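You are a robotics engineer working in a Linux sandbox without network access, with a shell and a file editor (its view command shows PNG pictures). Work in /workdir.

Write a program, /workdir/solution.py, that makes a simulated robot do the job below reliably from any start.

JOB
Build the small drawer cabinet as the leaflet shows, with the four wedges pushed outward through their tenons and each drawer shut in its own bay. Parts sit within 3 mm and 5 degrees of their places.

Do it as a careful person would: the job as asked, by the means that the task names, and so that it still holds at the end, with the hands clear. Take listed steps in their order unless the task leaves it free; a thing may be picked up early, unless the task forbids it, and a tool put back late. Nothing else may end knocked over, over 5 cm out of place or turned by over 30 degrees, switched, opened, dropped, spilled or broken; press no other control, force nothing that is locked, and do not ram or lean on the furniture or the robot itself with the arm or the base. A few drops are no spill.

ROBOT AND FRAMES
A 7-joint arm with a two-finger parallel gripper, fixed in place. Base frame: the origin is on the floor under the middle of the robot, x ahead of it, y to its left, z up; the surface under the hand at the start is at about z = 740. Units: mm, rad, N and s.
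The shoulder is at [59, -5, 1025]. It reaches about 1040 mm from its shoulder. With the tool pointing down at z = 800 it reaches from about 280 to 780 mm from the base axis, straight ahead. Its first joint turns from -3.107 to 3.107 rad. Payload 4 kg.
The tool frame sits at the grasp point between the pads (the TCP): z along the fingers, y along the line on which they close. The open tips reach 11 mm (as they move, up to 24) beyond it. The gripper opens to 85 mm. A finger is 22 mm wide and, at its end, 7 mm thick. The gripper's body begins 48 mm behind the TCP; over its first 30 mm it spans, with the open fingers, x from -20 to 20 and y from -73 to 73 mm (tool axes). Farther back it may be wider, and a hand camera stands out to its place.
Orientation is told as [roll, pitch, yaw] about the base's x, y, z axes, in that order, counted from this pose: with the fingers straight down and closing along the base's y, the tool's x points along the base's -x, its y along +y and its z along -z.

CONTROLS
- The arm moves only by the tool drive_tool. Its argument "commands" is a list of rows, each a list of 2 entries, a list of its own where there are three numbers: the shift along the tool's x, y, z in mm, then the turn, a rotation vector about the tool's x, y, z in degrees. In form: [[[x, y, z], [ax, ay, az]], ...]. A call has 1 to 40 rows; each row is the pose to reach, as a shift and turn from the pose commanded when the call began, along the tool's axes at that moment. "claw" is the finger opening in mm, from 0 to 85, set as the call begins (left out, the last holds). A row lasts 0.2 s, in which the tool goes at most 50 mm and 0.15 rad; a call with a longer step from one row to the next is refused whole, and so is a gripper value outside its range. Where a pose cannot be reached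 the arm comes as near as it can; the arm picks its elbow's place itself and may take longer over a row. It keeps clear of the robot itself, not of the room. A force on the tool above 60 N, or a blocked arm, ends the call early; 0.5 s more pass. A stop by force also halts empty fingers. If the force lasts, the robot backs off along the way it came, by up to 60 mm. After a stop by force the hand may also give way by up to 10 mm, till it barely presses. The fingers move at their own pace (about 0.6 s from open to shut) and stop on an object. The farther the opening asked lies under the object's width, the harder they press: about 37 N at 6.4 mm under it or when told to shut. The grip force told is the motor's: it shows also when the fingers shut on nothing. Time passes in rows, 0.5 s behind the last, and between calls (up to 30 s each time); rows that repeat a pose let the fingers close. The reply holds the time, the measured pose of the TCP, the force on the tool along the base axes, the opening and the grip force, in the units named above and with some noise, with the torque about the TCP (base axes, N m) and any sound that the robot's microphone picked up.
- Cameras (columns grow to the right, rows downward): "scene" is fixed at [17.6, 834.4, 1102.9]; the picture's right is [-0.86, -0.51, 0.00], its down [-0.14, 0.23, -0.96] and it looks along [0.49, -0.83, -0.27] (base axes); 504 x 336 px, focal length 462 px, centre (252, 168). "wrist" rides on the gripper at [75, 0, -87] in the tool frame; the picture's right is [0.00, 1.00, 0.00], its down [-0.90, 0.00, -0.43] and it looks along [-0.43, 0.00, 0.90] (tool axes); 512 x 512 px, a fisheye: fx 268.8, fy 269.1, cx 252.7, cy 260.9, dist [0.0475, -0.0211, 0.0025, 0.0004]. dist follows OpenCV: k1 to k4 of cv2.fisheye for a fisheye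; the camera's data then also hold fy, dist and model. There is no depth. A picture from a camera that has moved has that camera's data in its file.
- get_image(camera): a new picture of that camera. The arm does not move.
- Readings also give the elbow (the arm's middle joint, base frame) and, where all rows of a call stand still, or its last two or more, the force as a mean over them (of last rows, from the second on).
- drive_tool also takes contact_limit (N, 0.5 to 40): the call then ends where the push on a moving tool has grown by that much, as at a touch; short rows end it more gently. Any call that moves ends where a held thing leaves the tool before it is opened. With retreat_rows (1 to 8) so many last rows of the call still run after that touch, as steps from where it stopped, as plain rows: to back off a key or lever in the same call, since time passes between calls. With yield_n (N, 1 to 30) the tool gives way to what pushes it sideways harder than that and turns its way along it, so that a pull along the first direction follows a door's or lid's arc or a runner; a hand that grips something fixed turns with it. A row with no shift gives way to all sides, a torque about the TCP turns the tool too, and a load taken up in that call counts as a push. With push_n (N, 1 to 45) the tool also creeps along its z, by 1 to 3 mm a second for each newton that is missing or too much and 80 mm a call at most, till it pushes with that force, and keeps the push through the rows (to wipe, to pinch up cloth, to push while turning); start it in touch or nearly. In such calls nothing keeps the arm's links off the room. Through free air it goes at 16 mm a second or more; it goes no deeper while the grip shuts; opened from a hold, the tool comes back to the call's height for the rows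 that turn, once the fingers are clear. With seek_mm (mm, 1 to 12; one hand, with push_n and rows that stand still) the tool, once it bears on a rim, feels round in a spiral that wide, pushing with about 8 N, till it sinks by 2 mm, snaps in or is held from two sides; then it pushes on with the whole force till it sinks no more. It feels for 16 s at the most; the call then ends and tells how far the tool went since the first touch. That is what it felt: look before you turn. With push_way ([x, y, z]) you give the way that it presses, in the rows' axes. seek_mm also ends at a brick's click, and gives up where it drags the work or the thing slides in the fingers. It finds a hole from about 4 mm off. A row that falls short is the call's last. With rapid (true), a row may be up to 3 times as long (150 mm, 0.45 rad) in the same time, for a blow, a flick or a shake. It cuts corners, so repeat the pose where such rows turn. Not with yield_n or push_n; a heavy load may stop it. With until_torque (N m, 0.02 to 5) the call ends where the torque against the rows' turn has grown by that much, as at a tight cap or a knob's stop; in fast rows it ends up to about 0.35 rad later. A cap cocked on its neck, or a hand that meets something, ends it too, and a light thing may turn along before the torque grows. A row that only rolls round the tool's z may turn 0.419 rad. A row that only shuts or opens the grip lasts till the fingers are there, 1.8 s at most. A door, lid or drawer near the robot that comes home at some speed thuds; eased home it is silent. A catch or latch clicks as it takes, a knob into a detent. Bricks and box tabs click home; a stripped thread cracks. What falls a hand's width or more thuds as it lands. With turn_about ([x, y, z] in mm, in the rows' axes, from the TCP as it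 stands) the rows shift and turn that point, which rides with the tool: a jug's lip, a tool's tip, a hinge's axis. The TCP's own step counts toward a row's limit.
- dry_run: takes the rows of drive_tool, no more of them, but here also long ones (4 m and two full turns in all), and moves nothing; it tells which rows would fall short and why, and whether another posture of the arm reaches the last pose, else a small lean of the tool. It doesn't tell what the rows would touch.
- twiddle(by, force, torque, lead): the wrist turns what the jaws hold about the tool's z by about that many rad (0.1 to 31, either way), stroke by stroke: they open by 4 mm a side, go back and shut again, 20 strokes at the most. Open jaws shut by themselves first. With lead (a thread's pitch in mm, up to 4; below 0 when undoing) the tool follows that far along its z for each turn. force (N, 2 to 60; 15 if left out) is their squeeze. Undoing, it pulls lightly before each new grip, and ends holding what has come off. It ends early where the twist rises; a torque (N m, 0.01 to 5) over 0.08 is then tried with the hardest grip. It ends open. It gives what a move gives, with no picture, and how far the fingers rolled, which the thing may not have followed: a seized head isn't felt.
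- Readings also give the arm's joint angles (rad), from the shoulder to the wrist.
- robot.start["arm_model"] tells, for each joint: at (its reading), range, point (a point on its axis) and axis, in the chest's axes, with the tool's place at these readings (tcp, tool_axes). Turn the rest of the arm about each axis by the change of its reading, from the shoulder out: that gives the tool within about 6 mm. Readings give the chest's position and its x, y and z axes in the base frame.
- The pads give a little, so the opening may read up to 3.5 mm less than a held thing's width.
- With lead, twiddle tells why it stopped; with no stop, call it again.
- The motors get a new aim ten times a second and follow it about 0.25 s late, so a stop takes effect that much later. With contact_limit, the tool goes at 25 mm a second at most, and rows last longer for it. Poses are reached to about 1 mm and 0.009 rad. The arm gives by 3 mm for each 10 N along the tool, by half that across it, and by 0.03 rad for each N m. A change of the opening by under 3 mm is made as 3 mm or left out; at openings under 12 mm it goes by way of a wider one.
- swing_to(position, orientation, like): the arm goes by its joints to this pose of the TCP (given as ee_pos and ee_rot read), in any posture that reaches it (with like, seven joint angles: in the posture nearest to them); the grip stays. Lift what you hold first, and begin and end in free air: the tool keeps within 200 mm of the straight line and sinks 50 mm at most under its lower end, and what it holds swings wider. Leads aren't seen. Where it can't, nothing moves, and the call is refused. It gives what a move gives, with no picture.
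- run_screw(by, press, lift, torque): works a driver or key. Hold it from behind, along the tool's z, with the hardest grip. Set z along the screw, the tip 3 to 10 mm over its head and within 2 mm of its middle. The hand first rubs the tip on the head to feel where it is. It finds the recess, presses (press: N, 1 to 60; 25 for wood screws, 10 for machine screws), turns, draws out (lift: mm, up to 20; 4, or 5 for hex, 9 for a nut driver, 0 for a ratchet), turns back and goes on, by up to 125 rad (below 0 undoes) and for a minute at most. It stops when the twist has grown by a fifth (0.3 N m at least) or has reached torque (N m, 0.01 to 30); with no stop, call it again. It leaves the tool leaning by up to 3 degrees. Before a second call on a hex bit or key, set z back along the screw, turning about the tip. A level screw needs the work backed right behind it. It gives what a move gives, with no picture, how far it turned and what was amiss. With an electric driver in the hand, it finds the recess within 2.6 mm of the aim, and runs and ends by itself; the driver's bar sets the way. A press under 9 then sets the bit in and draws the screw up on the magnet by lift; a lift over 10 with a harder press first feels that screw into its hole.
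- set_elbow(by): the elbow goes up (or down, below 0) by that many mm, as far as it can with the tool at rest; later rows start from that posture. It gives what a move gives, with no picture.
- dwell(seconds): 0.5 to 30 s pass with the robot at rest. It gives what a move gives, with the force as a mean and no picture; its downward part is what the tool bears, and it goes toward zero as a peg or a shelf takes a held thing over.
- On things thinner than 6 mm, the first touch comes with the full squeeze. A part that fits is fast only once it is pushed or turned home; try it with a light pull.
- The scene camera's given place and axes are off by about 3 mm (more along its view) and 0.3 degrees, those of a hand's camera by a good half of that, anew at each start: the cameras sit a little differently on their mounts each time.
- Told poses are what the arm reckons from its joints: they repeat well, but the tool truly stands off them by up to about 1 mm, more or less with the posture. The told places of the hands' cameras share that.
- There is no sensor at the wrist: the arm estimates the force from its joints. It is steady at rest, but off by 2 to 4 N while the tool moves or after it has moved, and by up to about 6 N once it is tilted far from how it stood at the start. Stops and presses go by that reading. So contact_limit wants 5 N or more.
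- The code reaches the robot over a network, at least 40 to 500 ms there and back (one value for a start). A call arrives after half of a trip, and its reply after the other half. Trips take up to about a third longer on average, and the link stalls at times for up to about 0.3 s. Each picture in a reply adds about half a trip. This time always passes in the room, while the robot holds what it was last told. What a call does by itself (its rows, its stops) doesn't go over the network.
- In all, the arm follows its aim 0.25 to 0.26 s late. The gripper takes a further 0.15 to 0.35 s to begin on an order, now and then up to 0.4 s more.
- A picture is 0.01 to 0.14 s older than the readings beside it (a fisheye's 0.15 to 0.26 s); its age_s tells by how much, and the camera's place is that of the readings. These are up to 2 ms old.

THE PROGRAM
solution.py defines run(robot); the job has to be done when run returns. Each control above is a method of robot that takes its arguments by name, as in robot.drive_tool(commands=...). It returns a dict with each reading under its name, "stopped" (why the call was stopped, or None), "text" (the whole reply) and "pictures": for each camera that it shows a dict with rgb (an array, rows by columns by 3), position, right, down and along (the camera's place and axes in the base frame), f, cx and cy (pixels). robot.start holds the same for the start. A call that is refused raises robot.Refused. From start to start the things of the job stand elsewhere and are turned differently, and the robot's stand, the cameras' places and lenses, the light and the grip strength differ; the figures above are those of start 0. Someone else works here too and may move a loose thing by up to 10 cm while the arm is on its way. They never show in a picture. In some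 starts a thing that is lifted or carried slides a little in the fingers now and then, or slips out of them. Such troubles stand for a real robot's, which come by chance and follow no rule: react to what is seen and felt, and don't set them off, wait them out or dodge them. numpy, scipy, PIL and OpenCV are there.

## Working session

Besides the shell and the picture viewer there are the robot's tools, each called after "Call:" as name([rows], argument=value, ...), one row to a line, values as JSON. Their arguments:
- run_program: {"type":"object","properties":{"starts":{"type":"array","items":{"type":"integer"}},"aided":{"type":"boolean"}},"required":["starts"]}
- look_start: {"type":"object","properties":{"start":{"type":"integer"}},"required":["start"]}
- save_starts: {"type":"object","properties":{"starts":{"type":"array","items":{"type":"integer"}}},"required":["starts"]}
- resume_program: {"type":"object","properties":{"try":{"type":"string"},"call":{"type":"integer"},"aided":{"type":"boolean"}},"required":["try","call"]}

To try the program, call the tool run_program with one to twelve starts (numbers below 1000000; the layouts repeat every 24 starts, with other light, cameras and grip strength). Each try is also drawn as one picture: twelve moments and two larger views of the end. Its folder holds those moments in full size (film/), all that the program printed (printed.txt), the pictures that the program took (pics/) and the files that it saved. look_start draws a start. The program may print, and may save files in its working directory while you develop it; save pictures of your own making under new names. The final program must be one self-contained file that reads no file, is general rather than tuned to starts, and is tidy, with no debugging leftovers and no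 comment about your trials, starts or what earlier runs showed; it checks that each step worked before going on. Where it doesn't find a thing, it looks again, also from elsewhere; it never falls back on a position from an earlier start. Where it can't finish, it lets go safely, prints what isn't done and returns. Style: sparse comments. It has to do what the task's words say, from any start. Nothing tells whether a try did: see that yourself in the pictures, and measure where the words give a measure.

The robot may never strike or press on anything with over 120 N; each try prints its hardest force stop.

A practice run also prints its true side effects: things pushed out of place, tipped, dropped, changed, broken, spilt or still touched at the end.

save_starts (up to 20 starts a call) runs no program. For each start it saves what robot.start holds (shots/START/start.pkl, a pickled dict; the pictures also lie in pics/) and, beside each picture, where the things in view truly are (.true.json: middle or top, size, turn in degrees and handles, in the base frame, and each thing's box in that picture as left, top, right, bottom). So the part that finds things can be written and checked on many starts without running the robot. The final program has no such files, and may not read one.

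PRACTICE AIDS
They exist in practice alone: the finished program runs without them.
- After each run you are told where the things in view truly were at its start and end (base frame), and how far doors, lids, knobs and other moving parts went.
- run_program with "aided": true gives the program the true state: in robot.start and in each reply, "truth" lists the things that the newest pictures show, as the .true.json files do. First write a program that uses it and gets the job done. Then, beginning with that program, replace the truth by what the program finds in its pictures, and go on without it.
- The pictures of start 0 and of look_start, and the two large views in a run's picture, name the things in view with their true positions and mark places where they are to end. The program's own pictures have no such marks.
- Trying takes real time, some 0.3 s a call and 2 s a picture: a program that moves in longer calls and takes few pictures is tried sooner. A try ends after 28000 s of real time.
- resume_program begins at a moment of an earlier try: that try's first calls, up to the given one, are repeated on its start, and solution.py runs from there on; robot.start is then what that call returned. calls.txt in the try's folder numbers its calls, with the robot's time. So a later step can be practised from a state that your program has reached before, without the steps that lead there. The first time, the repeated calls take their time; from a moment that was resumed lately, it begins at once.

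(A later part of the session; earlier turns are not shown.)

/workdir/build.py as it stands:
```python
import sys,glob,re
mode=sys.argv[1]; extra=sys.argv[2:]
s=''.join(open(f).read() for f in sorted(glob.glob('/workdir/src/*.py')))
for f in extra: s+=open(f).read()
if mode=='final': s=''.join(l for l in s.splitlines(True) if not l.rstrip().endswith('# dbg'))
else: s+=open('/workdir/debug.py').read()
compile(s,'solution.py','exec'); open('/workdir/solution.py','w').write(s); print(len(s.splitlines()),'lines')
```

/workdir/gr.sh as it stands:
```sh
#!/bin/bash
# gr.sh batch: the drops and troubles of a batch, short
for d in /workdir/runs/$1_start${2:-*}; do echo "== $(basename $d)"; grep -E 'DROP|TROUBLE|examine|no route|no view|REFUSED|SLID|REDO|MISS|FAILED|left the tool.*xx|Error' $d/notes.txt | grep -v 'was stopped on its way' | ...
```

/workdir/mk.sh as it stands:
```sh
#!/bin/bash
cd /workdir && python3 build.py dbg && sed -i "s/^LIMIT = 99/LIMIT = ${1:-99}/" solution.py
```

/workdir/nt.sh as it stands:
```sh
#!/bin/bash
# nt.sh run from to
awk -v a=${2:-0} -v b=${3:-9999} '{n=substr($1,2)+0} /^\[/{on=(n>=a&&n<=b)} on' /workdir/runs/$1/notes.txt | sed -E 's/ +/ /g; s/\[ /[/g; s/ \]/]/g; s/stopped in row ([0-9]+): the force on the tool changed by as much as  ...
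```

```bash
cd /workdir && W=170 ./nt.sh 042_start213 | grep -v 'elbow\|room\|follow\|held\|cabinet' | head -50
```

```text
[12 582] sighted divider 417 [(1.19, 36), (0.78, 50), (0.64, 91), (0.64, 53), (0.63, 90)] (array([587., 393., 739., 0., 36., -57.]), '')
[20 598] examine [1.19, 1.2] 0.0 [586 394 740 0 37 -57.] 
[20 598] CHECKPOINT 6 calls 19
[23 616] stop touch row 8 off 102.7 0.1 [-1.2 1 2.] [1.53 1.35 1.07 1.37 -0.18 0.73 -1.49]
[23 616] dragged divider [92.99 93.69 0.] False [-16.3 99.2 -21.16 0.04 0.02 0.11] [-1.2 1 2.]
[35 632] sighted divider 675 [(1.19, 44), (0.84, 44), (0.81, 38), (0.78, 33), (0.71, 59)] (array([608., 411., 739., -1., 44., -61.]), '')
[43 647] examine [1.19, 1.19] 0.0 [608 411 739 -1 44 -61.] 
[43 647] TROUBLE there is no way to move the divider on ['build', 'choose', 'fetch']
[45 663] overlook 0.61 1044 [1.98 1.1 -0.6] 
[49 686] dragged divider [109.28 76.95 0.] False [-0.05 -0.64 -0.16 -0.02 -0.09 -0.07] [-0.4 0.6 0.9]
[52 697] untwist [527.15 534.33 1345.24 -106.29 -22.61 -33.96] [0.54 0.26 -0.42 1.36 -2.73 -0.25 1.67] 200
[53 701] untwist [501.61 552.84 1342.27 -106.82 -21.72 -28.05] [0.54 0.26 -0.42 1.36 0 0.25 -1.07] 200
[65 726] sighted divider 688 [(1.2, 90), (1.2, 90), (1.13, 88), (1.03, 98), (1.03, 84)] (array([637., 381., 744., -125., 90., 0.]), '')
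[73 741] examine [1.18, 1.2] 0.0 [608 421 742 -9 88 -64.] 
[76 758] dragged divider [14.24 14.05 0.] True [0.58 0.14 -1.15 -0.11 -0.11 0.] [-2.6 -3.5 7.3]
[77 760] stop None off 7.9 0.2 [0.4 -0.7 0.3] [0.6 1.26 -0.09 0.45 0.09 1.44 -0.12]
[87 774] sighted divider 414 [(1.1, 88), (1.01, 90), (0.98, 87), (0.82, 86), (0.65, 86)] (array([616., 429., 742., 37., 88., -18.]), '')
[95 792] examine [1.16, 1.21] 0.0 [618 427 742 35 89 -20.] 
[95 792] fetch divider [148.32 63.29 2.06 35.12 88.76 24.74] [-40 -119.5 4.5 -90 90 0.] [631.41 406.78 755.14 2.18 -0.02] 72
[100 819] gripped divider gap 72.0 off [0.06 -0.1 0.1 0.03 0.21 0.15] F [0.2 1.4 3.]
[119 850] sighted divider 532 [(1.23, 88), (1.22, 92), (1.21, 90), (1.12, 80), (1.0, 85)] (array([392., 467., 742., 6., 88., -129.]), '')
[129 868] examine [1.22, 1.24] 0.0 [392 466 743 9 89 -126.] 
[129 868] fetch divider [-39.36 -68.24 2.54 8.6 88.8 -81.39] [-215 -170 0 0 0 60.] [372.44 446.91 759.05 -2.36 -0.45] 72
[133 886] gripped divider gap 72.0 off [-0.19 0.35 -0.31 0.05 0.2 -0.3] F [0.1 0.2 0.3]
[142 916] untwist [319.08 596.78 1329.15 -113.33 -43.35 -2.07] [0.19 0.24 -1.14 1.52 -2.59 -0.25 2.02] 200
[143 920] untwist [277.87 606.77 1326.99 -113.4 -41.92 5.65] [0.19 0.24 -1.14 1.52 0 0.25 -0.56] 200
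[155 945] sighted divider 236 [(1.15, 0), (0.95, 7), (0.86, 8), (0.82, 9), (0.8, 9)] (array([195., 518., 740., -0., 0., -165.]), '')
[165 960] examine [1.12, 1.13] 0.0 [194 518 738 0 -1 -165.] 
[165 960] == lower divider [194.47 518.43 781.36 -1.31 0.] 22 0
[169 978] gripped divider gap 9.4 off [0.25 0.04 0.17 0 0.17 -0.05] F [-0.3 0.6 1.4]
[175 994] ready lower divider [-0.01 0.03 -0.62 -0.11 0.12 0.07] F [-1.3 -1.6 0.5]
[177 997] pushed True F [-1.6 -1 1.9] missing [-0.18 -0.99 -0.41] lean [0.12 0 -0.] 
[181 1005] overlook 0.55 951 [-0.15 0.31 0.04] 
[181 1005] seated lower divider 0.77 0.77 116 [0.91 0.96 -0.01 -0.19 0.15 0.26] [0.85 0.95 0.16 -0.33 0.31 0.3] 
[181 1005] CHECKPOINT 7 calls 180
[183 1014] wall 386 cpu 114
```

```bash
cd /workdir && cp -r src tmp/src_042 && ./mk.sh
```

```text
2831 lines
```

Call:
run_program(starts=[48,49,50,51,52,53,54,55,56,57,58,59])

```text
start 48: the program ran to its end; ended at 620 s after 177 calls; force stops 0; side effects: kc side0 on the floor; picture: runs/043_start48/film.png
truly, at the start (base frame, mm): cabinet plinth middle [522.0, -30.0, 752.0], turned -90.0 degrees; left cabinet side middle [574.0, 382.0, 850.0], turned -90.0 degrees; right cabinet side middle [574.0, 332.0, 850.0], turned -90.0 degrees; white back panel middle [647.0, -30.0, 822.0], turned -90.0 degrees; brown divider middle [574.0, 280.0, 775.0], turned -90.0 degrees; brown divider middle [574.0, 236.0, 775.0], turned -90.0 degrees; brown divider middle [574.0, 192.0, 775.0], turned -90.0 degrees; brown divider middle [574.0, 148.0, 775.0], turned -90.0 degrees; lipped shelf middle [433.0, -275.0, 751.0], turned 92.0 degrees; lipped shelf middle [548.0, -369.0, 751.0], turned 88.0 degrees; crested top board middle [662.0, -288.0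, 769.0], turned -91.0 degrees; dark wedge middle [410.0, 36.0, 748.0], turned 96.0 degrees; dark wedge middle [725.0, 121.0, 748.0], turned -51.0 degrees; dark wedge middle [395.0, -30.0, 748.0], turned 23.0 degrees; dark wedge middle [600.0, -9.0, 748.0], turned -88.0 degrees; blue drawer middle [474.0, 407.0, 760.0], turned 176.0 degrees
truly, at the end (base frame, mm): cabinet plinth middle [482.0, -79.0, 752.0], turned -50.0 degrees; right cabinet side middle [387.0, -189.0, 755.0], turned 180.0 degrees; white back panel middle [547.0, -39.0, 769.0], turned -61.0 degrees; brown divider middle [574.0, 280.0, 775.0], turned -90.0 degrees; brown divider middle [574.0, 236.0, 775.0], turned -90.0 degrees; brown divider middle [574.0, 192.0, 775.0], turned -90.0 degrees; brown divider middle [609.0, 50.0, 765.0], turned 12.0 degrees; lipped shelf middle [433.0, -275.0, 751.0], turned 92.0 degrees; lipped shelf middle [548.0, -369.0, 751.0], turned 88.0 degrees; crested top board middle [662.0, -288.0, 769.0], turned -91.0 degrees; dark wedge middle [679.0, 105.0, 748.0], turned -60.0 degrees; dark wedge middle [725.0, 121.0, 748.0], turned -51.0 degrees; dark wedge middle [428.0, -421.0, 748.0], turned 0.0 degrees; blue drawer middle [474.0, 407.0, 760.0], turned 176.0 degrees; red drawer middle [415.0, 269.0, 760.0], turned 77.0 degrees; yellow drawer middle [438.0, 172.0, 760.0], turned -94.0 degrees
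Stopped: the cabinet is not where it was. Not done: bottom divider, bottom divider, lower shelf, lower divider, upper shelf, upper divider, top, wedge, wedge, wedge, wedge, blue drawer, red drawer, yellow drawer

start 49: the program ran to its end; ended at 1527 s after 653 calls; force stops 0; side effects: none; picture: runs/043_start49/film.png
truly, at the start (base frame, mm): cabinet plinth middle [546.0, 126.0, 752.0], turned -44.0 degrees; left cabinet side middle [277.0, 464.0, 850.0], turned -45.0 degrees; right cabinet side middle [313.0, 429.0, 850.0], turned -45.0 degrees; white back panel middle [620.0, 224.0, 822.0], turned -45.0 degrees; brown divider middle [349.0, 392.0, 775.0], turned -45.0 degrees; brown divider middle [380.0, 361.0, 775.0], turned -45.0 degrees; brown divider middle [412.0, 330.0, 775.0], turned -45.0 degrees; brown divider middle [443.0, 298.0, 775.0], turned -45.0 degrees; lipped shelf middle [685.0, -151.0, 751.0], turned -40.0 degrees; lipped shelf middle [736.0, -54.0, 751.0], turned -45.0 degrees; crested top board middle [833.0, 27.0, 769.0], turned -45.0 degrees; dark wedge middle [388.0, 212.0, 748.0], turned 125.0 degrees; dark wedge middle [443.0, 83.0, 748.0], turned -60.0 degrees; dark wedge middle [479.0, 14.0, 748.0], turned 48.0 degrees; dark wedge middle [560.0, -66.0, 748.0], turned -145.0 degrees; blue drawer middle [176.0, 436.0, 760.0], turned -134.0 degrees
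truly, at the end (base frame, mm): cabinet plinth middle [561.0, 152.0, 752.0], turned -45.0 degrees; left cabinet side middle [487.0, 226.0, 851.0], turned -45.0 degrees; right cabinet side middle [636.0, 77.0, 851.0], turned -45.0 degrees; brown divider middle [559.0, 149.0, 891.0], turned -45.0 degrees; brown divider middle [559.0, 149.0, 836.0], turned -45.0 degrees; lipped shelf middle [557.0, 147.0, 873.0], turned -45.0 degrees; lipped shelf middle [557.0, 147.0, 818.0], turned -45.0 degrees; crested top board middle [561.0, 151.0, 945.0], turned -45.0 degrees; dark wedge middle [618.0, 66.0, 936.0], turned -44.0 degrees; dark wedge middle [648.0, 93.0, 936.0], turned -45.0 degrees; dark wedge middle [503.0, 238.0, 936.0], turned 135.0 degrees; dark wedge middle [474.0, 210.0, 936.0], turned 135.0 degrees; blue drawer middle [502.0, 191.0, 784.0], turned -45.0 degrees; red drawer middle [552.0, 142.0, 784.0], turned -45.0 degrees; yellow drawer middle [602.0, 94.0, 784.0], turned -45.0 degrees

start 50: the program ran to its end; ended at 1176 s after 597 calls; force stops 0; side effects: none; picture: runs/043_start50/film.png
truly, at the start (base frame, mm): cabinet plinth middle [532.0, 277.0, 752.0], turned -45.0 degrees; left cabinet side middle [277.0, 605.0, 850.0], turned -45.0 degrees; right cabinet side middle [312.0, 570.0, 850.0], turned -45.0 degrees; white back panel middle [620.0, 366.0, 822.0], turned -45.0 degrees; brown divider middle [349.0, 533.0, 775.0], turned -45.0 degrees; brown divider middle [380.0, 502.0, 775.0], turned -45.0 degrees; brown divider middle [411.0, 471.0, 775.0], turned -45.0 degrees; brown divider middle [443.0, 440.0, 775.0], turned -45.0 degrees; lipped shelf middle [711.0, -64.0, 751.0], turned 127.0 degrees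; lipped shelf middle [723.0, 97.0, 751.0], turned -45.0 degrees; crested top board middle [859.0, 125.0, 769.0], turned -45.0 degrees; dark wedge middle [575.0, 348.0, 748.0], turned 139.0 degrees; dark wedge middle [614.0, 67.0, 748.0], turned -20.0 degrees; dark wedge middle [428.0, 225.0, 748.0], turned -27.0 degrees; dark wedge middle [507.0, 120.0, 748.0], turned -35.0 degrees; blue drawer middle [166.0, 554.0, 760.0], turned -148.0 degrees
truly, at the end (base frame, mm): cabinet plinth middle [534.0, 278.0, 752.0], turned -25.0 degrees; left cabinet side middle [438.0, 323.0, 851.0], turned -25.0 degrees; right cabinet side middle [629.0, 235.0, 851.0], turned -25.0 degrees; lipped shelf middle [532.0, 273.0, 873.0], turned -24.0 degrees; lipped shelf middle [532.0, 274.0, 818.0], turned -24.0 degrees; crested top board middle [534.0, 279.0, 945.0], turned -25.0 degrees; dark wedge middle [449.0, 339.0, 936.0], turned 155.0 degrees; dark wedge middle [619.0, 218.0, 936.0], turned -25.0 degrees; dark wedge middle [432.0, 303.0, 936.0], turned 156.0 degrees; dark wedge middle [635.0, 254.0, 936.0], turned -25.0 degrees; blue drawer middle [466.0, 296.0, 784.0], turned -24.0 degrees; red drawer middle [529.0, 268.0, 784.0], turned -25.0 degrees; yellow drawer middle [592.0, 239.0, 784.0], turned -24.0 degrees

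start 51: the program ran to its end; ended at 1480 s after 642 calls; force stops 0; side effects: none; picture: runs/043_start51/film.png
truly, at the start (base frame, mm): cabinet plinth middle [583.0, 216.0, 752.0], turned -46.0 degrees; left cabinet side middle [312.0, 499.0, 850.0], turned -45.0 degrees; right cabinet side middle [348.0, 464.0, 850.0], turned -45.0 degrees; white back panel middle [655.0, 260.0, 822.0], turned -45.0 degrees; brown divider middle [385.0, 427.0, 775.0], turned -45.0 degrees; brown divider middle [416.0, 396.0, 775.0], turned -45.0 degrees; brown divider middle [447.0, 365.0, 775.0], turned -45.0 degrees; brown divider middle [478.0, 334.0, 775.0], turned -45.0 degrees; lipped shelf middle [758.0, -166.0, 751.0], turned 146.0 degrees; lipped shelf middle [794.0, -5.0, 751.0], turned -43.0 degrees; crested top board middle [917.0, 78.0, 769.0], turned -38.0 degrees; dark wedge middle [542.0, 83.0, 748.0], turned 149.0 degrees; dark wedge middle [473.0, 72.0, 748.0], turned -84.0 degrees; dark wedge middle [636.0, -69.0, 748.0], turned 147.0 degrees; blue drawer middle [204.0, 362.0, 760.0], turned 154.0 degrees; red drawer middle [301.0, 320.0, 760.0], turned -35.0 degrees
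truly, at the end (base frame, mm): cabinet plinth middle [607.0, 166.0, 752.0], turned -35.0 degrees; left cabinet side middle [521.0, 225.0, 850.0], turned -34.0 degrees; right cabinet side middle [694.0, 106.0, 851.0], turned -34.0 degrees; brown divider middle [607.0, 164.0, 891.0], turned -34.0 degrees; brown divider middle [606.0, 164.0, 836.0], turned -35.0 degrees; lipped shelf middle [605.0, 162.0, 873.0], turned -34.0 degrees; lipped shelf middle [604.0, 161.0, 818.0], turned -35.0 degrees; crested top board middle [608.0, 166.0, 945.0], turned -34.0 degrees; dark wedge middle [680.0, 92.0, 936.0], turned -35.0 degrees; dark wedge middle [702.0, 125.0, 936.0], turned -35.0 degrees; dark wedge middle [513.0, 207.0, 936.0], turned 146.0 degrees; dark wedge middle [535.0, 240.0, 936.0], turned 146.0 degrees; blue drawer middle [545.0, 195.0, 784.0], turned -35.0 degrees; red drawer middle [601.0, 155.0, 784.0], turned -34.0 degrees; yellow drawer middle [658.0, 117.0, 784.0], turned -35.0 degrees

start 52: the program ran to its end; ended at 1537 s after 606 calls; force stops 0; side effects: none; picture: runs/043_start52/film.png
truly, at the start (base frame, mm): cabinet plinth middle [614.0, 230.0, 752.0], turned 128.0 degrees; left cabinet side middle [383.0, 570.0, 850.0], turned -45.0 degrees; right cabinet side middle [419.0, 535.0, 850.0], turned -45.0 degrees; white back panel middle [726.0, 330.0, 822.0], turned -45.0 degrees; brown divider middle [455.0, 498.0, 775.0], turned -45.0 degrees; brown divider middle [486.0, 467.0, 775.0], turned -45.0 degrees; brown divider middle [518.0, 436.0, 775.0], turned -45.0 degrees; brown divider middle [549.0, 404.0, 775.0], turned -45.0 degrees; lipped shelf middle [849.0, 59.0, 751.0], turned -44.0 degrees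; crested top board middle [939.0, 133.0, 769.0], turned -45.0 degrees; dark wedge middle [533.0, 161.0, 748.0], turned -62.0 degrees; dark wedge middle [735.0, 242.0, 748.0], turned 136.0 degrees; blue drawer middle [282.0, 460.0, 760.0], turned -116.0 degrees; red drawer middle [360.0, 387.0, 760.0], turned 136.0 degrees; yellow drawer middle [440.0, 344.0, 760.0], turned -42.0 degrees; door catch carton middle [182.0, 627.0, 748.0], turned 39.0 degrees
truly, at the end (base frame, mm): cabinet plinth middle [582.0, 235.0, 752.0], turned -25.0 degrees; left cabinet side middle [487.0, 280.0, 850.0], turned -25.0 degrees; right cabinet side middle [678.0, 191.0, 851.0], turned -25.0 degrees; brown divider middle [582.0, 234.0, 891.0], turned -25.0 degrees; brown divider middle [582.0, 234.0, 836.0], turned -25.0 degrees; lipped shelf middle [581.0, 231.0, 818.0], turned -25.0 degrees; lipped shelf middle [581.0, 230.0, 873.0], turned -25.0 degrees; crested top board middle [583.0, 235.0, 945.0], turned -25.0 degrees; dark wedge middle [665.0, 175.0, 936.0], turned -25.0 degrees; dark wedge middle [498.0, 296.0, 936.0], turned 155.0 degrees; dark wedge middle [481.0, 260.0, 936.0], turned 155.0 degrees; dark wedge middle [684.0, 210.0, 936.0], turned -25.0 degrees; blue drawer middle [515.0, 253.0, 784.0], turned -25.0 degrees; red drawer middle [578.0, 224.0, 784.0], turned -25.0 degrees; yellow drawer middle [640.0, 195.0, 784.0], turned -25.0 degrees

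start 53: the program ran to its end; ended at 1047 s after 501 calls; force stops 0; side effects: none; picture: runs/043_start53/film.png
truly, at the start (base frame, mm): cabinet plinth middle [583.0, 243.0, 752.0], turned -61.0 degrees; left cabinet side middle [312.0, 570.0, 850.0], turned -45.0 degrees; right cabinet side middle [348.0, 535.0, 850.0], turned -45.0 degrees; white back panel middle [655.0, 330.0, 822.0], turned -45.0 degrees; brown divider middle [385.0, 498.0, 775.0], turned -45.0 degrees; brown divider middle [416.0, 467.0, 775.0], turned -45.0 degrees; brown divider middle [447.0, 436.0, 775.0], turned -45.0 degrees; brown divider middle [478.0, 405.0, 775.0], turned -45.0 degrees; lipped shelf middle [703.0, -20.0, 751.0], turned -45.0 degrees; lipped shelf middle [769.0, 53.0, 751.0], turned -45.0 degrees; crested top board middle [899.0, 91.0, 769.0], turned -42.0 degrees; dark wedge middle [524.0, 44.0, 748.0], turned -38.0 degrees; dark wedge middle [502.0, 123.0, 748.0], turned -68.0 degrees; dark wedge middle [430.0, 218.0, 748.0], turned -113.0 degrees; blue drawer middle [190.0, 566.0, 760.0], turned 49.0 degrees; red drawer middle [256.0, 440.0, 760.0], turned -101.0 degrees
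truly, at the end (base frame, mm): cabinet plinth middle [585.0, 245.0, 752.0], turned -35.0 degrees; left cabinet side middle [499.0, 307.0, 851.0], turned -35.0 degrees; right cabinet side middle [670.0, 185.0, 851.0], turned -36.0 degrees; brown divider middle [584.0, 244.0, 836.0], turned -35.0 degrees; lipped shelf middle [581.0, 242.0, 873.0], turned -35.0 degrees; lipped shelf middle [581.0, 242.0, 818.0], turned -35.0 degrees; crested top board middle [585.0, 246.0, 945.0], turned -35.0 degrees; dark wedge middle [655.0, 171.0, 936.0], turned -36.0 degrees; dark wedge middle [490.0, 289.0, 936.0], turned 145.0 degrees; dark wedge middle [678.0, 204.0, 936.0], turned -36.0 degrees; dark wedge middle [514.0, 321.0, 936.0], turned 145.0 degrees; blue drawer middle [521.0, 276.0, 784.0], turned -35.0 degrees; red drawer middle [577.0, 236.0, 784.0], turned -35.0 degrees; yellow drawer middle [634.0, 196.0, 784.0], turned -35.0 degrees

start 54: the program ran to its end; ended at 865 s after 260 calls; force stops 0; side effects: none; picture: runs/043_start54/film.png
truly, at the start (base frame, mm): cabinet plinth middle [551.0, 256.0, 752.0], turned -38.0 degrees; left cabinet side middle [277.0, 605.0, 850.0], turned -45.0 degrees; right cabinet side middle [312.0, 570.0, 850.0], turned -45.0 degrees; white back panel middle [620.0, 366.0, 822.0], turned -45.0 degrees; brown divider middle [349.0, 533.0, 775.0], turned -45.0 degrees; brown divider middle [380.0, 502.0, 775.0], turned -45.0 degrees; brown divider middle [411.0, 471.0, 775.0], turned -45.0 degrees; brown divider middle [443.0, 440.0, 775.0], turned -45.0 degrees; lipped shelf middle [651.0, -1.0, 751.0], turned -47.0 degrees; lipped shelf middle [784.0, 36.0, 751.0], turned -33.0 degrees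; crested top board middle [890.0, 128.0, 769.0], turned 135.0 degrees; dark wedge middle [569.0, 516.0, 748.0], turned 108.0 degrees; dark wedge middle [514.0, 121.0, 748.0], turned -58.0 degrees; dark wedge middle [435.0, 210.0, 748.0], turned 128.0 degrees; blue drawer middle [155.0, 532.0, 760.0], turned -87.0 degrees; red drawer middle [286.0, 425.0, 760.0], turned -40.0 degrees
truly, at the end (base frame, mm): cabinet plinth middle [567.0, 273.0, 752.0], turned -28.0 degrees; left cabinet side middle [468.0, 325.0, 851.0], turned -28.0 degrees; right cabinet side middle [667.0, 221.0, 851.0], turned -28.0 degrees; white back panel middle [584.0, 307.0, 840.0], turned -27.0 degrees; brown divider middle [349.0, 533.0, 775.0], turned -45.0 degrees; brown divider middle [380.0, 502.0, 775.0], turned -45.0 degrees; brown divider middle [536.0, 287.0, 781.0], turned -28.0 degrees; brown divider middle [597.0, 255.0, 781.0], turned -28.0 degrees; lipped shelf middle [553.0, 247.0, 818.0], turned -38.0 degrees; lipped shelf middle [784.0, 36.0, 751.0], turned -33.0 degrees; crested top board middle [890.0, 128.0, 769.0], turned 135.0 degrees; dark wedge middle [569.0, 516.0, 748.0], turned 108.0 degrees; dark wedge middle [514.0, 121.0, 748.0], turned -58.0 degrees; dark wedge middle [435.0, 210.0, 748.0], turned 128.0 degrees; dark wedge middle [670.0, 412.0, 748.0], turned -167.0 degrees; blue drawer middle [155.0, 532.0, 760.0], turned -87.0 degrees
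Stopped: the cabinet is not where it was. Not done: lower shelf, lower divider, upper shelf, upper divider, top, wedge, wedge, wedge, wedge, blue drawer, red drawer, yellow drawer

start 55: the program ran to its end; ended at 1303 s after 542 calls; force stops 0; side effects: none; picture: runs/043_start55/film.png
truly, at the start (base frame, mm): cabinet plinth middle [301.0, 314.0, 752.0], turned 141.0 degrees; left cabinet side middle [65.0, 676.0, 850.0], turned -45.0 degrees; right cabinet side middle [100.0, 641.0, 850.0], turned -45.0 degrees; white back panel middle [408.0, 436.0, 822.0], turned -45.0 degrees; brown divider middle [137.0, 604.0, 775.0], turned -45.0 degrees; brown divider middle [168.0, 573.0, 775.0], turned -45.0 degrees; brown divider middle [199.0, 542.0, 775.0], turned -45.0 degrees; brown divider middle [230.0, 511.0, 775.0], turned -45.0 degrees; lipped shelf middle [460.0, 72.0, 751.0], turned -46.0 degrees; lipped shelf middle [536.0, 162.0, 751.0], turned -49.0 degrees; crested top board middle [651.0, 246.0, 769.0], turned -53.0 degrees; dark wedge middle [141.0, 409.0, 748.0], turned -104.0 degrees; dark wedge middle [47.0, 404.0, 748.0], turned 132.0 degrees; dark wedge middle [200.0, 278.0, 748.0], turned -28.0 degrees; dark wedge middle [451.0, 293.0, 748.0], turned -34.0 degrees; blue drawer middle [-99.0, 601.0, 760.0], turned -110.0 degrees
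truly, at the end (base frame, mm): cabinet plinth middle [301.0, 314.0, 752.0], turned 141.0 degrees; left cabinet side middle [383.0, 248.0, 850.0], turned 141.0 degrees; right cabinet side middle [219.0, 381.0, 851.0], turned 141.0 degrees; white back panel middle [277.0, 285.0, 840.0], turned 141.0 degrees; lipped shelf middle [305.0, 319.0, 873.0], turned 141.0 degrees; lipped shelf middle [305.0, 319.0, 818.0], turned 141.0 degrees; crested top board middle [301.0, 315.0, 945.0], turned -39.0 degrees; dark wedge middle [210.0, 363.0, 936.0], turned 141.0 degrees; dark wedge middle [234.0, 395.0, 936.0], turned 141.0 degrees; dark wedge middle [394.0, 266.0, 936.0], turned -39.0 degrees; dark wedge middle [368.0, 235.0, 936.0], turned -39.0 degrees; blue drawer middle [363.0, 280.0, 784.0], turned 141.0 degrees; red drawer middle [308.0, 324.0, 784.0], turned 141.0 degrees; yellow drawer middle [255.0, 367.0, 784.0], turned 141.0 degrees

start 56: the program ran to its end; ended at 1325 s after 539 calls; force stops 0; side effects: none; picture: runs/043_start56/film.png
truly, at the start (base frame, mm): cabinet plinth middle [568.0, 248.0, 752.0], turned -47.0 degrees; left cabinet side middle [312.0, 570.0, 850.0], turned -45.0 degrees; right cabinet side middle [348.0, 535.0, 850.0], turned -45.0 degrees; white back panel middle [655.0, 330.0, 822.0], turned -45.0 degrees; brown divider middle [385.0, 498.0, 775.0], turned -45.0 degrees; brown divider middle [416.0, 467.0, 775.0], turned -45.0 degrees; brown divider middle [447.0, 436.0, 775.0], turned -45.0 degrees; brown divider middle [478.0, 405.0, 775.0], turned -45.0 degrees; lipped shelf middle [693.0, -12.0, 751.0], turned -49.0 degrees; lipped shelf middle [775.0, 62.0, 751.0], turned -41.0 degrees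; crested top board middle [886.0, 170.0, 769.0], turned -62.0 degrees; dark wedge middle [423.0, 253.0, 748.0], turned -149.0 degrees; dark wedge middle [621.0, -47.0, 748.0], turned 115.0 degrees; dark wedge middle [541.0, 139.0, 748.0], turned 99.0 degrees; dark wedge middle [498.0, 93.0, 748.0], turned -53.0 degrees; blue drawer middle [169.0, 549.0, 760.0], turned -114.0 degrees
truly, at the end (base frame, mm): cabinet plinth middle [588.0, 231.0, 752.0], turned -25.0 degrees; left cabinet side middle [493.0, 276.0, 850.0], turned -25.0 degrees; right cabinet side middle [684.0, 187.0, 850.0], turned -25.0 degrees; lipped shelf middle [586.0, 226.0, 817.0], turned -25.0 degrees; lipped shelf middle [587.0, 227.0, 872.0], turned -25.0 degrees; crested top board middle [588.0, 231.0, 945.0], turned -25.0 degrees; dark wedge middle [689.0, 206.0, 936.0], turned -25.0 degrees; dark wedge middle [673.0, 170.0, 936.0], turned -25.0 degrees; dark wedge middle [487.0, 257.0, 936.0], turned 155.0 degrees; dark wedge middle [505.0, 293.0, 936.0], turned 155.0 degrees; blue drawer middle [521.0, 250.0, 784.0], turned -25.0 degrees; red drawer middle [584.0, 221.0, 784.0], turned -25.0 degrees; yellow drawer middle [647.0, 191.0, 784.0], turned -25.0 degrees

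start 57: the program ran to its end; ended at 1040 s after 468 calls; force stops 0; side effects: none; picture: runs/043_start57/film.png
truly, at the start (base frame, mm): cabinet plinth middle [506.0, 314.0, 752.0], turned -44.0 degrees; left cabinet side middle [242.0, 641.0, 850.0], turned -45.0 degrees; right cabinet side middle [277.0, 605.0, 850.0], turned -45.0 degrees; white back panel middle [585.0, 401.0, 822.0], turned -45.0 degrees; brown divider middle [314.0, 569.0, 775.0], turned -45.0 degrees; brown divider middle [345.0, 537.0, 775.0], turned -45.0 degrees; brown divider middle [376.0, 506.0, 775.0], turned -45.0 degrees; brown divider middle [407.0, 475.0, 775.0], turned -45.0 degrees; lipped shelf middle [626.0, 35.0, 751.0], turned -34.0 degrees; lipped shelf middle [714.0, 130.0, 751.0], turned -40.0 degrees; crested top board middle [776.0, 244.0, 769.0], turned -46.0 degrees; dark wedge middle [171.0, 523.0, 748.0], turned -133.0 degrees; dark wedge middle [480.0, 189.0, 748.0], turned 85.0 degrees; dark wedge middle [203.0, 430.0, 748.0], turned 81.0 degrees; dark wedge middle [420.0, 269.0, 748.0], turned 100.0 degrees; blue drawer middle [405.0, 692.0, 760.0], turned 4.0 degrees
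truly, at the end (base frame, mm): cabinet plinth middle [507.0, 314.0, 752.0], turned -35.0 degrees; left cabinet side middle [421.0, 374.0, 850.0], turned -34.0 degrees; right cabinet side middle [593.0, 254.0, 851.0], turned -35.0 degrees; brown divider middle [506.0, 313.0, 891.0], turned -35.0 degrees; brown divider middle [506.0, 312.0, 836.0], turned -35.0 degrees; lipped shelf middle [504.0, 309.0, 873.0], turned -35.0 degrees; lipped shelf middle [504.0, 310.0, 818.0], turned -35.0 degrees; crested top board middle [507.0, 314.0, 945.0], turned -35.0 degrees; dark wedge middle [579.0, 239.0, 936.0], turned -35.0 degrees; dark wedge middle [602.0, 272.0, 936.0], turned -35.0 degrees; dark wedge middle [435.0, 389.0, 936.0], turned 145.0 degrees; dark wedge middle [412.0, 355.0, 936.0], turned 145.0 degrees; blue drawer middle [443.0, 342.0, 784.0], turned -35.0 degrees; red drawer middle [500.0, 304.0, 784.0], turned -35.0 degrees; yellow drawer middle [557.0, 264.0, 784.0], turned -35.0 degrees

start 58: the program ran to its end; ended at 1809 s after 687 calls; force stops 0; side effects: none; picture: runs/043_start58/film.png
truly, at the start (base frame, mm): cabinet plinth middle [601.0, 216.0, 752.0], turned -42.0 degrees; left cabinet side middle [348.0, 535.0, 850.0], turned -45.0 degrees; right cabinet side middle [383.0, 499.0, 850.0], turned -45.0 degrees; white back panel middle [691.0, 295.0, 822.0], turned -45.0 degrees; brown divider middle [420.0, 463.0, 775.0], turned -45.0 degrees; brown divider middle [451.0, 431.0, 775.0], turned -45.0 degrees; brown divider middle [482.0, 400.0, 775.0], turned -45.0 degrees; brown divider middle [513.0, 369.0, 775.0], turned -45.0 degrees; lipped shelf middle [730.0, -60.0, 751.0], turned -45.0 degrees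; lipped shelf middle [802.0, 3.0, 751.0], turned -46.0 degrees; crested top board middle [945.0, 45.0, 769.0], turned -48.0 degrees; dark wedge middle [540.0, 130.0, 748.0], turned 165.0 degrees; dark wedge middle [549.0, 45.0, 748.0], turned -36.0 degrees; dark wedge middle [773.0, 144.0, 748.0], turned -41.0 degrees; dark wedge middle [441.0, 164.0, 748.0], turned 56.0 degrees; blue drawer middle [221.0, 450.0, 760.0], turned -34.0 degrees
truly, at the end (base frame, mm): cabinet plinth middle [600.0, 216.0, 752.0], turned -42.0 degrees; left cabinet side middle [522.0, 286.0, 851.0], turned -42.0 degrees; right cabinet side middle [679.0, 146.0, 851.0], turned -42.0 degrees; brown divider middle [600.0, 215.0, 891.0], turned -42.0 degrees; brown divider middle [598.0, 213.0, 836.0], turned 138.0 degrees; lipped shelf middle [598.0, 212.0, 873.0], turned -42.0 degrees; lipped shelf middle [596.0, 211.0, 818.0], turned -42.0 degrees; crested top board middle [601.0, 216.0, 945.0], turned -42.0 degrees; dark wedge middle [512.0, 268.0, 936.0], turned 138.0 degrees; dark wedge middle [538.0, 299.0, 936.0], turned 138.0 degrees; dark wedge middle [664.0, 133.0, 936.0], turned -41.0 degrees; dark wedge middle [690.0, 164.0, 936.0], turned -42.0 degrees; blue drawer middle [542.0, 253.0, 784.0], turned -42.0 degrees; red drawer middle [593.0, 207.0, 784.0], turned -42.0 degrees; yellow drawer middle [643.0, 160.0, 784.0], turned -42.0 degrees

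start 59: the program ran to its end; ended at 1585 s after 697 calls; force stops 0; side effects: none; picture: runs/043_start59/film.png
truly, at the start (base frame, mm): cabinet plinth middle [571.0, 267.0, 752.0], turned -46.0 degrees; left cabinet side middle [313.0, 570.0, 850.0], turned -45.0 degrees; right cabinet side middle [348.0, 535.0, 850.0], turned -45.0 degrees; white back panel middle [655.0, 330.0, 822.0], turned -45.0 degrees; brown divider middle [385.0, 498.0, 775.0], turned -45.0 degrees; brown divider middle [416.0, 467.0, 775.0], turned -45.0 degrees; brown divider middle [447.0, 436.0, 775.0], turned -45.0 degrees; brown divider middle [478.0, 404.0, 775.0], turned -45.0 degrees; lipped shelf middle [701.0, -40.0, 751.0], turned -37.0 degrees; lipped shelf middle [782.0, 59.0, 751.0], turned -46.0 degrees; crested top board middle [935.0, 105.0, 769.0], turned 137.0 degrees; dark wedge middle [329.0, 403.0, 748.0], turned -156.0 degrees; dark wedge middle [611.0, 85.0, 748.0], turned -175.0 degrees; dark wedge middle [498.0, 186.0, 748.0], turned 47.0 degrees; blue drawer middle [185.0, 509.0, 760.0], turned -38.0 degrees; red drawer middle [565.0, 524.0, 760.0], turned -24.0 degrees
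truly, at the end (base frame, mm): cabinet plinth middle [596.0, 256.0, 752.0], turned -38.0 degrees; left cabinet side middle [513.0, 320.0, 850.0], turned -38.0 degrees; right cabinet side middle [679.0, 191.0, 850.0], turned -38.0 degrees; brown divider middle [594.0, 253.0, 891.0], turned -38.0 degrees; brown divider middle [595.0, 254.0, 836.0], turned 142.0 degrees; lipped shelf middle [592.0, 251.0, 872.0], turned -37.0 degrees; lipped shelf middle [593.0, 251.0, 817.0], turned -38.0 degrees; crested top board middle [595.0, 255.0, 945.0], turned 142.0 degrees; dark wedge middle [527.0, 334.0, 936.0], turned 142.0 degrees; dark wedge middle [688.0, 209.0, 936.0], turned -38.0 degrees; dark wedge middle [503.0, 302.0, 936.0], turned 142.0 degrees; dark wedge middle [664.0, 177.0, 936.0], turned -38.0 degrees; blue drawer middle [534.0, 288.0, 784.0], turned -38.0 degrees; red drawer middle [589.0, 245.0, 784.0], turned -38.0 degrees; yellow drawer middle [643.0, 203.0, 784.0], turned -38.0 degrees
```

```bash
cd /workdir; ./gr.sh 043
```

```text
== 043_start48
[153 362] MISS False -0.3356742221604742
[155 365] TROUBLE the cabinet is not where it was 
[176 585] FAILED the cabinet is not where it was
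== 043_start49
[36 68] TROUBLE the right side has slipped out 
[58 109] examine [1.54, 1.53] 0.05 [333 411 805 45 90 0.] 
[92 206] examine [1.51, 1.44] 0.05 [381 545 746 45 90 0.] 
[165 413] TROUBLE the divider could not be gripped 
[191 451] examine [1.02, 1.17] 0.0 [441 301 749 -1 -15 136.] 
[217 532] examine [1.16, 1.23] 0.0 [440 298 748 0 15 -44.] 
[241 602] examine [1.13, 1.21] 0.0 [440 298 749 -0 -14 135.] 
[265 669] examine [1.16, 1.17] 0.0 [441 298 749 0 13 -45.] 
[290 743] examine [1.11, 1.16] 0.0 [444 301 748 -0 0 136.] 
== 043_start50
[156 325] REDO
[237 464] TROUBLE the bottom divider does not sit in its place 
[245 478] REDO
== 043_start51
[134 328] REDO
[349 800] MISS True -6.156479818845047
[361 828] MISS True -6.108134526878536
[523 1173] MISS False -0.22101823360461056
== 043_start52
[24 55] TROUBLE the plinth does not show clearly 
[98 237] no view
[107 270] TROUBLE (gone) plinth
[128 312] examine [1.44, 1.43] 0.0 [614 230 739 -0 0 128.] 
[161 444] TROUBLE the wedge has moved 
== 043_start53
[157 356] REDO
[171 377] MISS True 0.1764191973103332
== 043_start54
[121 295] REDO
[177 419] MISS False -0.13649200245097384
[181 432] TROUBLE the cabinet is not where it was 
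[222 561] MISS False 0.15962220721701692
[229 588] MISS False 0.005697082492093406
[247 634] TROUBLE the cabinet is not where it was 
[259 825] FAILED the cabinet is not where it was
== 043_start55
[64 135] no route [219.7 380.42 969.81 180 0.05 -39 ] [1.48 0.9 -0.11 0.62 0.09 1.62 0.82]
[161 382] TROUBLE the shelf has moved 
[364 819] no route [502.11 296.3 810.6 -180 -52.08 104.98] [1.38 1.02 -0.65 1.94 1 1.51 3.05]
[402 928] no route [-121.13 609.69 816.22 180 24 160.04] [1.87 0.83 -0.01 1.33 0.01 0.98 -0.58]
[404 943] TROUBLE the arm finds no way 
[408 964] no route [-121.13 610.23 816.22 180 24 159.99] [1.81 1.13 0.12 0.68 -0.26 1.65 -0.41]
[410 979] TROUBLE the arm finds no way 
[414 1001] no route [-118.13 609.01 815.88 -180 18 160 ] [1.81 1.14 0.12 0.66 -0.25 1.67 -0.42]
[416 1016] TROUBLE the arm finds no way 
[420 1038] no route [-92.61 599.69 813.43 180 0 -19.96] [1.85 1.13 0.27 0.68 -0.38 1.67 -0.36]
== 043_start56
[154 375] REDO
[190 453] MISS False -1.6066343156449556
[194 466] TROUBLE a side leans 
== 043_start57
== 043_start58
[71 185] TROUBLE the left side has slipped out 
[93 236] examine [1.37, 1.39] 0.0 [322 461 767 90 -59 -47.] 
[126 360] examine [1.55, 1.44] 0.05 [684 513 746 -15 -90 0.] 
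[215 621] REDO
[229 649] MISS True 0.15248304409970312
[238 664] MISS True 0.16616782211726983
[247 679] MISS True 0.21457400929327977
[249 684] TROUBLE the bottom divider does not go in 
[280 762] REDO
[563 1446] TROUBLE the blue drawer has moved 
[575 1494] MISS False 0.2995724837041628
[612 1599] MISS False -0.10452054010209312
== 043_start59
[112 266] REDO
[115 277] TROUBLE the back has moved 
[135 310] examine [0.78, 0.9] 0.0 [606 276 762 -2 0 -35.] 
[160 379] REDO
[253 562] examine [1.18, 1.2] 0.05 [415 464 748 0 0 -45.] 
[285 626] examine [1.15, 1.12] 0.0 [418 452 763 -1 0 132.] 
[306 689] REDO
[526 1169] MISS False 0.12667112046283843
[531 1185] TROUBLE the blue drawer lies too crooked in the fingers 
[646 1457] examine [1.49, 1.42] 0.07 [445 207 740 -0 -0 23.] 
```

```bash
cd /workdir && W=190 ./nt.sh 043_start48 118 160 | grep -v 'elbow\|follow'
```

```text
[118 271] held left side 0.76 0.76 303 [-0.25 -0.68 -0.44 -0.25 0.02 -0.07] [-0.24 -0.68 -0.55 -0.25 -0.01 -0.08] nominal 
[118 271] cabinet 0.82 0.82 239 [-0.44 -0.05 -0.23 -0.03] [-0.48 -0.06 -0.04] 
[118 271] pushed True F [0.8 0.7 2.2] missing [-0.31 -0.13 -1.28] lean [-0.34 -0.25 0.] 
[122 279] overlook 0.83 486 [-0.37 0.44 0.15] 
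[122 279] seated left side 0.56 0.55 398 [0.3 0.5 0.01 0.06 0.03 -0.05] [0.12 1.15 -0.23 0.27 0.09 -0.14] 
[122 279] CHECKPOINT 2 calls 121
[124 283] == back [645.99 0.62 867.43 1.57 -0.26] 22 0
[128 299] gripped back gap 6.0 off [-0.51 -0.41 -0.02 -0.03 -0.18 0.04] F [0.8 1.7 -1.7]
[131 302] held back 0.64 0.56 90 [0.49 0 0 0.07 -0 0.03] [-0 0.01 0 0.07 0 0.02] nominal 
[131 302] room 11.352414063676058
[133 305] held back 0.54 0.48 90 [0.58 0.07 0 0.05 -0 0.03] [0 0.11 0 0.07 -0 0.02] nominal 
[133 305] cabinet 0.74 0.74 494 [0.78 -0.63 -0.23 -0.18] [0.82 -0.69 -0.21] 
[135 307] held back 0.57 0.53 90 [0.6 0.24 0 0.12 -0 0.04] [0 0.18 0 0.11 0 -0.01] nominal 
[135 307] cabinet 0.79 0.79 379 [0.3 -0.46 -0.03 -0.12] [0.34 -0.49 -0.16] 
[135 307] foot 0 -3.5 16.0 23.7 1.0 0.24 -2.5 0.31
[136 309] ready back [-0.25 -0.36 0.41 -0.08 -0.28 0.2] F [2.4 1.3 -0.5]
[138 313] held back 0.55 0.54 82 [0.36 0.07 0 0.07 -0 0.01] [0 0.05 0 0.08 0 -0.02] nominal 
[138 313] cabinet 0.67 0.7 447 [0.04 -0.68 -0.04 -0.11] [0.07 -0.73 -0.14] 
[138 313] pushed True F [-0.4 -0.2 -0.4] missing [0.9 -0.43 0.15] lean [0.52 -0.35 0.13] 
[140 321] held back 0.57 0.57 26 [-0 0.08 0 -0.01 -0 0.01] [-0 0.08 0 -0.01 -0 0.01] nominal 
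[140 321] cabinet 0.38 0.52 185 [0.61 0.01 -0.17 0.1] [0.69 -0.57 0.13] 
[140 321] pushed True F [-0.9 0.4 0.3] missing [0.73 0.55 -1.08] lean [0.05 0.36 -0.06] 
[144 330] overlook 0.71 860 [0.37 -0.47 -0.12] 
[144 330] seated back 0.7 0.72 128 [-0.16 0.63 0.08 0.13 0.12 -0.06] [-0.32 -1.59 5.15 -0.6 0.02 -0.01] 
[144 330] CHECKPOINT 3 calls 143
[146 336] == bottom divider [599.46 149.86 794.87 3.14 0.47] 22 180
[150 350] gripped divider gap 8.8 off [0.19 0 0.15 0.02 -0.19 0.09] F [2.2 0.7 -1.8]
[151 352] room 3.7457088129641
[153 362] held divider 0.41 0.41 50 [-0.38 -0.38 -0 -0 -0 -0.1] [-0.38 -0.41 -0 -0 -0 -0.1] nominal 
[153 362] cabinet 0.23 0.23 309 [0.29 0.32 -0.2 -0.02] [0.32 0.35 -0.03] 
[153 362] MISS False -0.3356742221604742
[155 365] overlook 0.24 989 [0.17 0.23 -0.12] 
[155 365] TROUBLE the cabinet is not where it was ['build', 'put_in', 'overlook']
[157 403] held divider 0.42 0.42 50 [-0.36 0.36 -0 0 -0 -0.06] [-0.36 0.65 -0 0 -0 -0.06] nominal 
```

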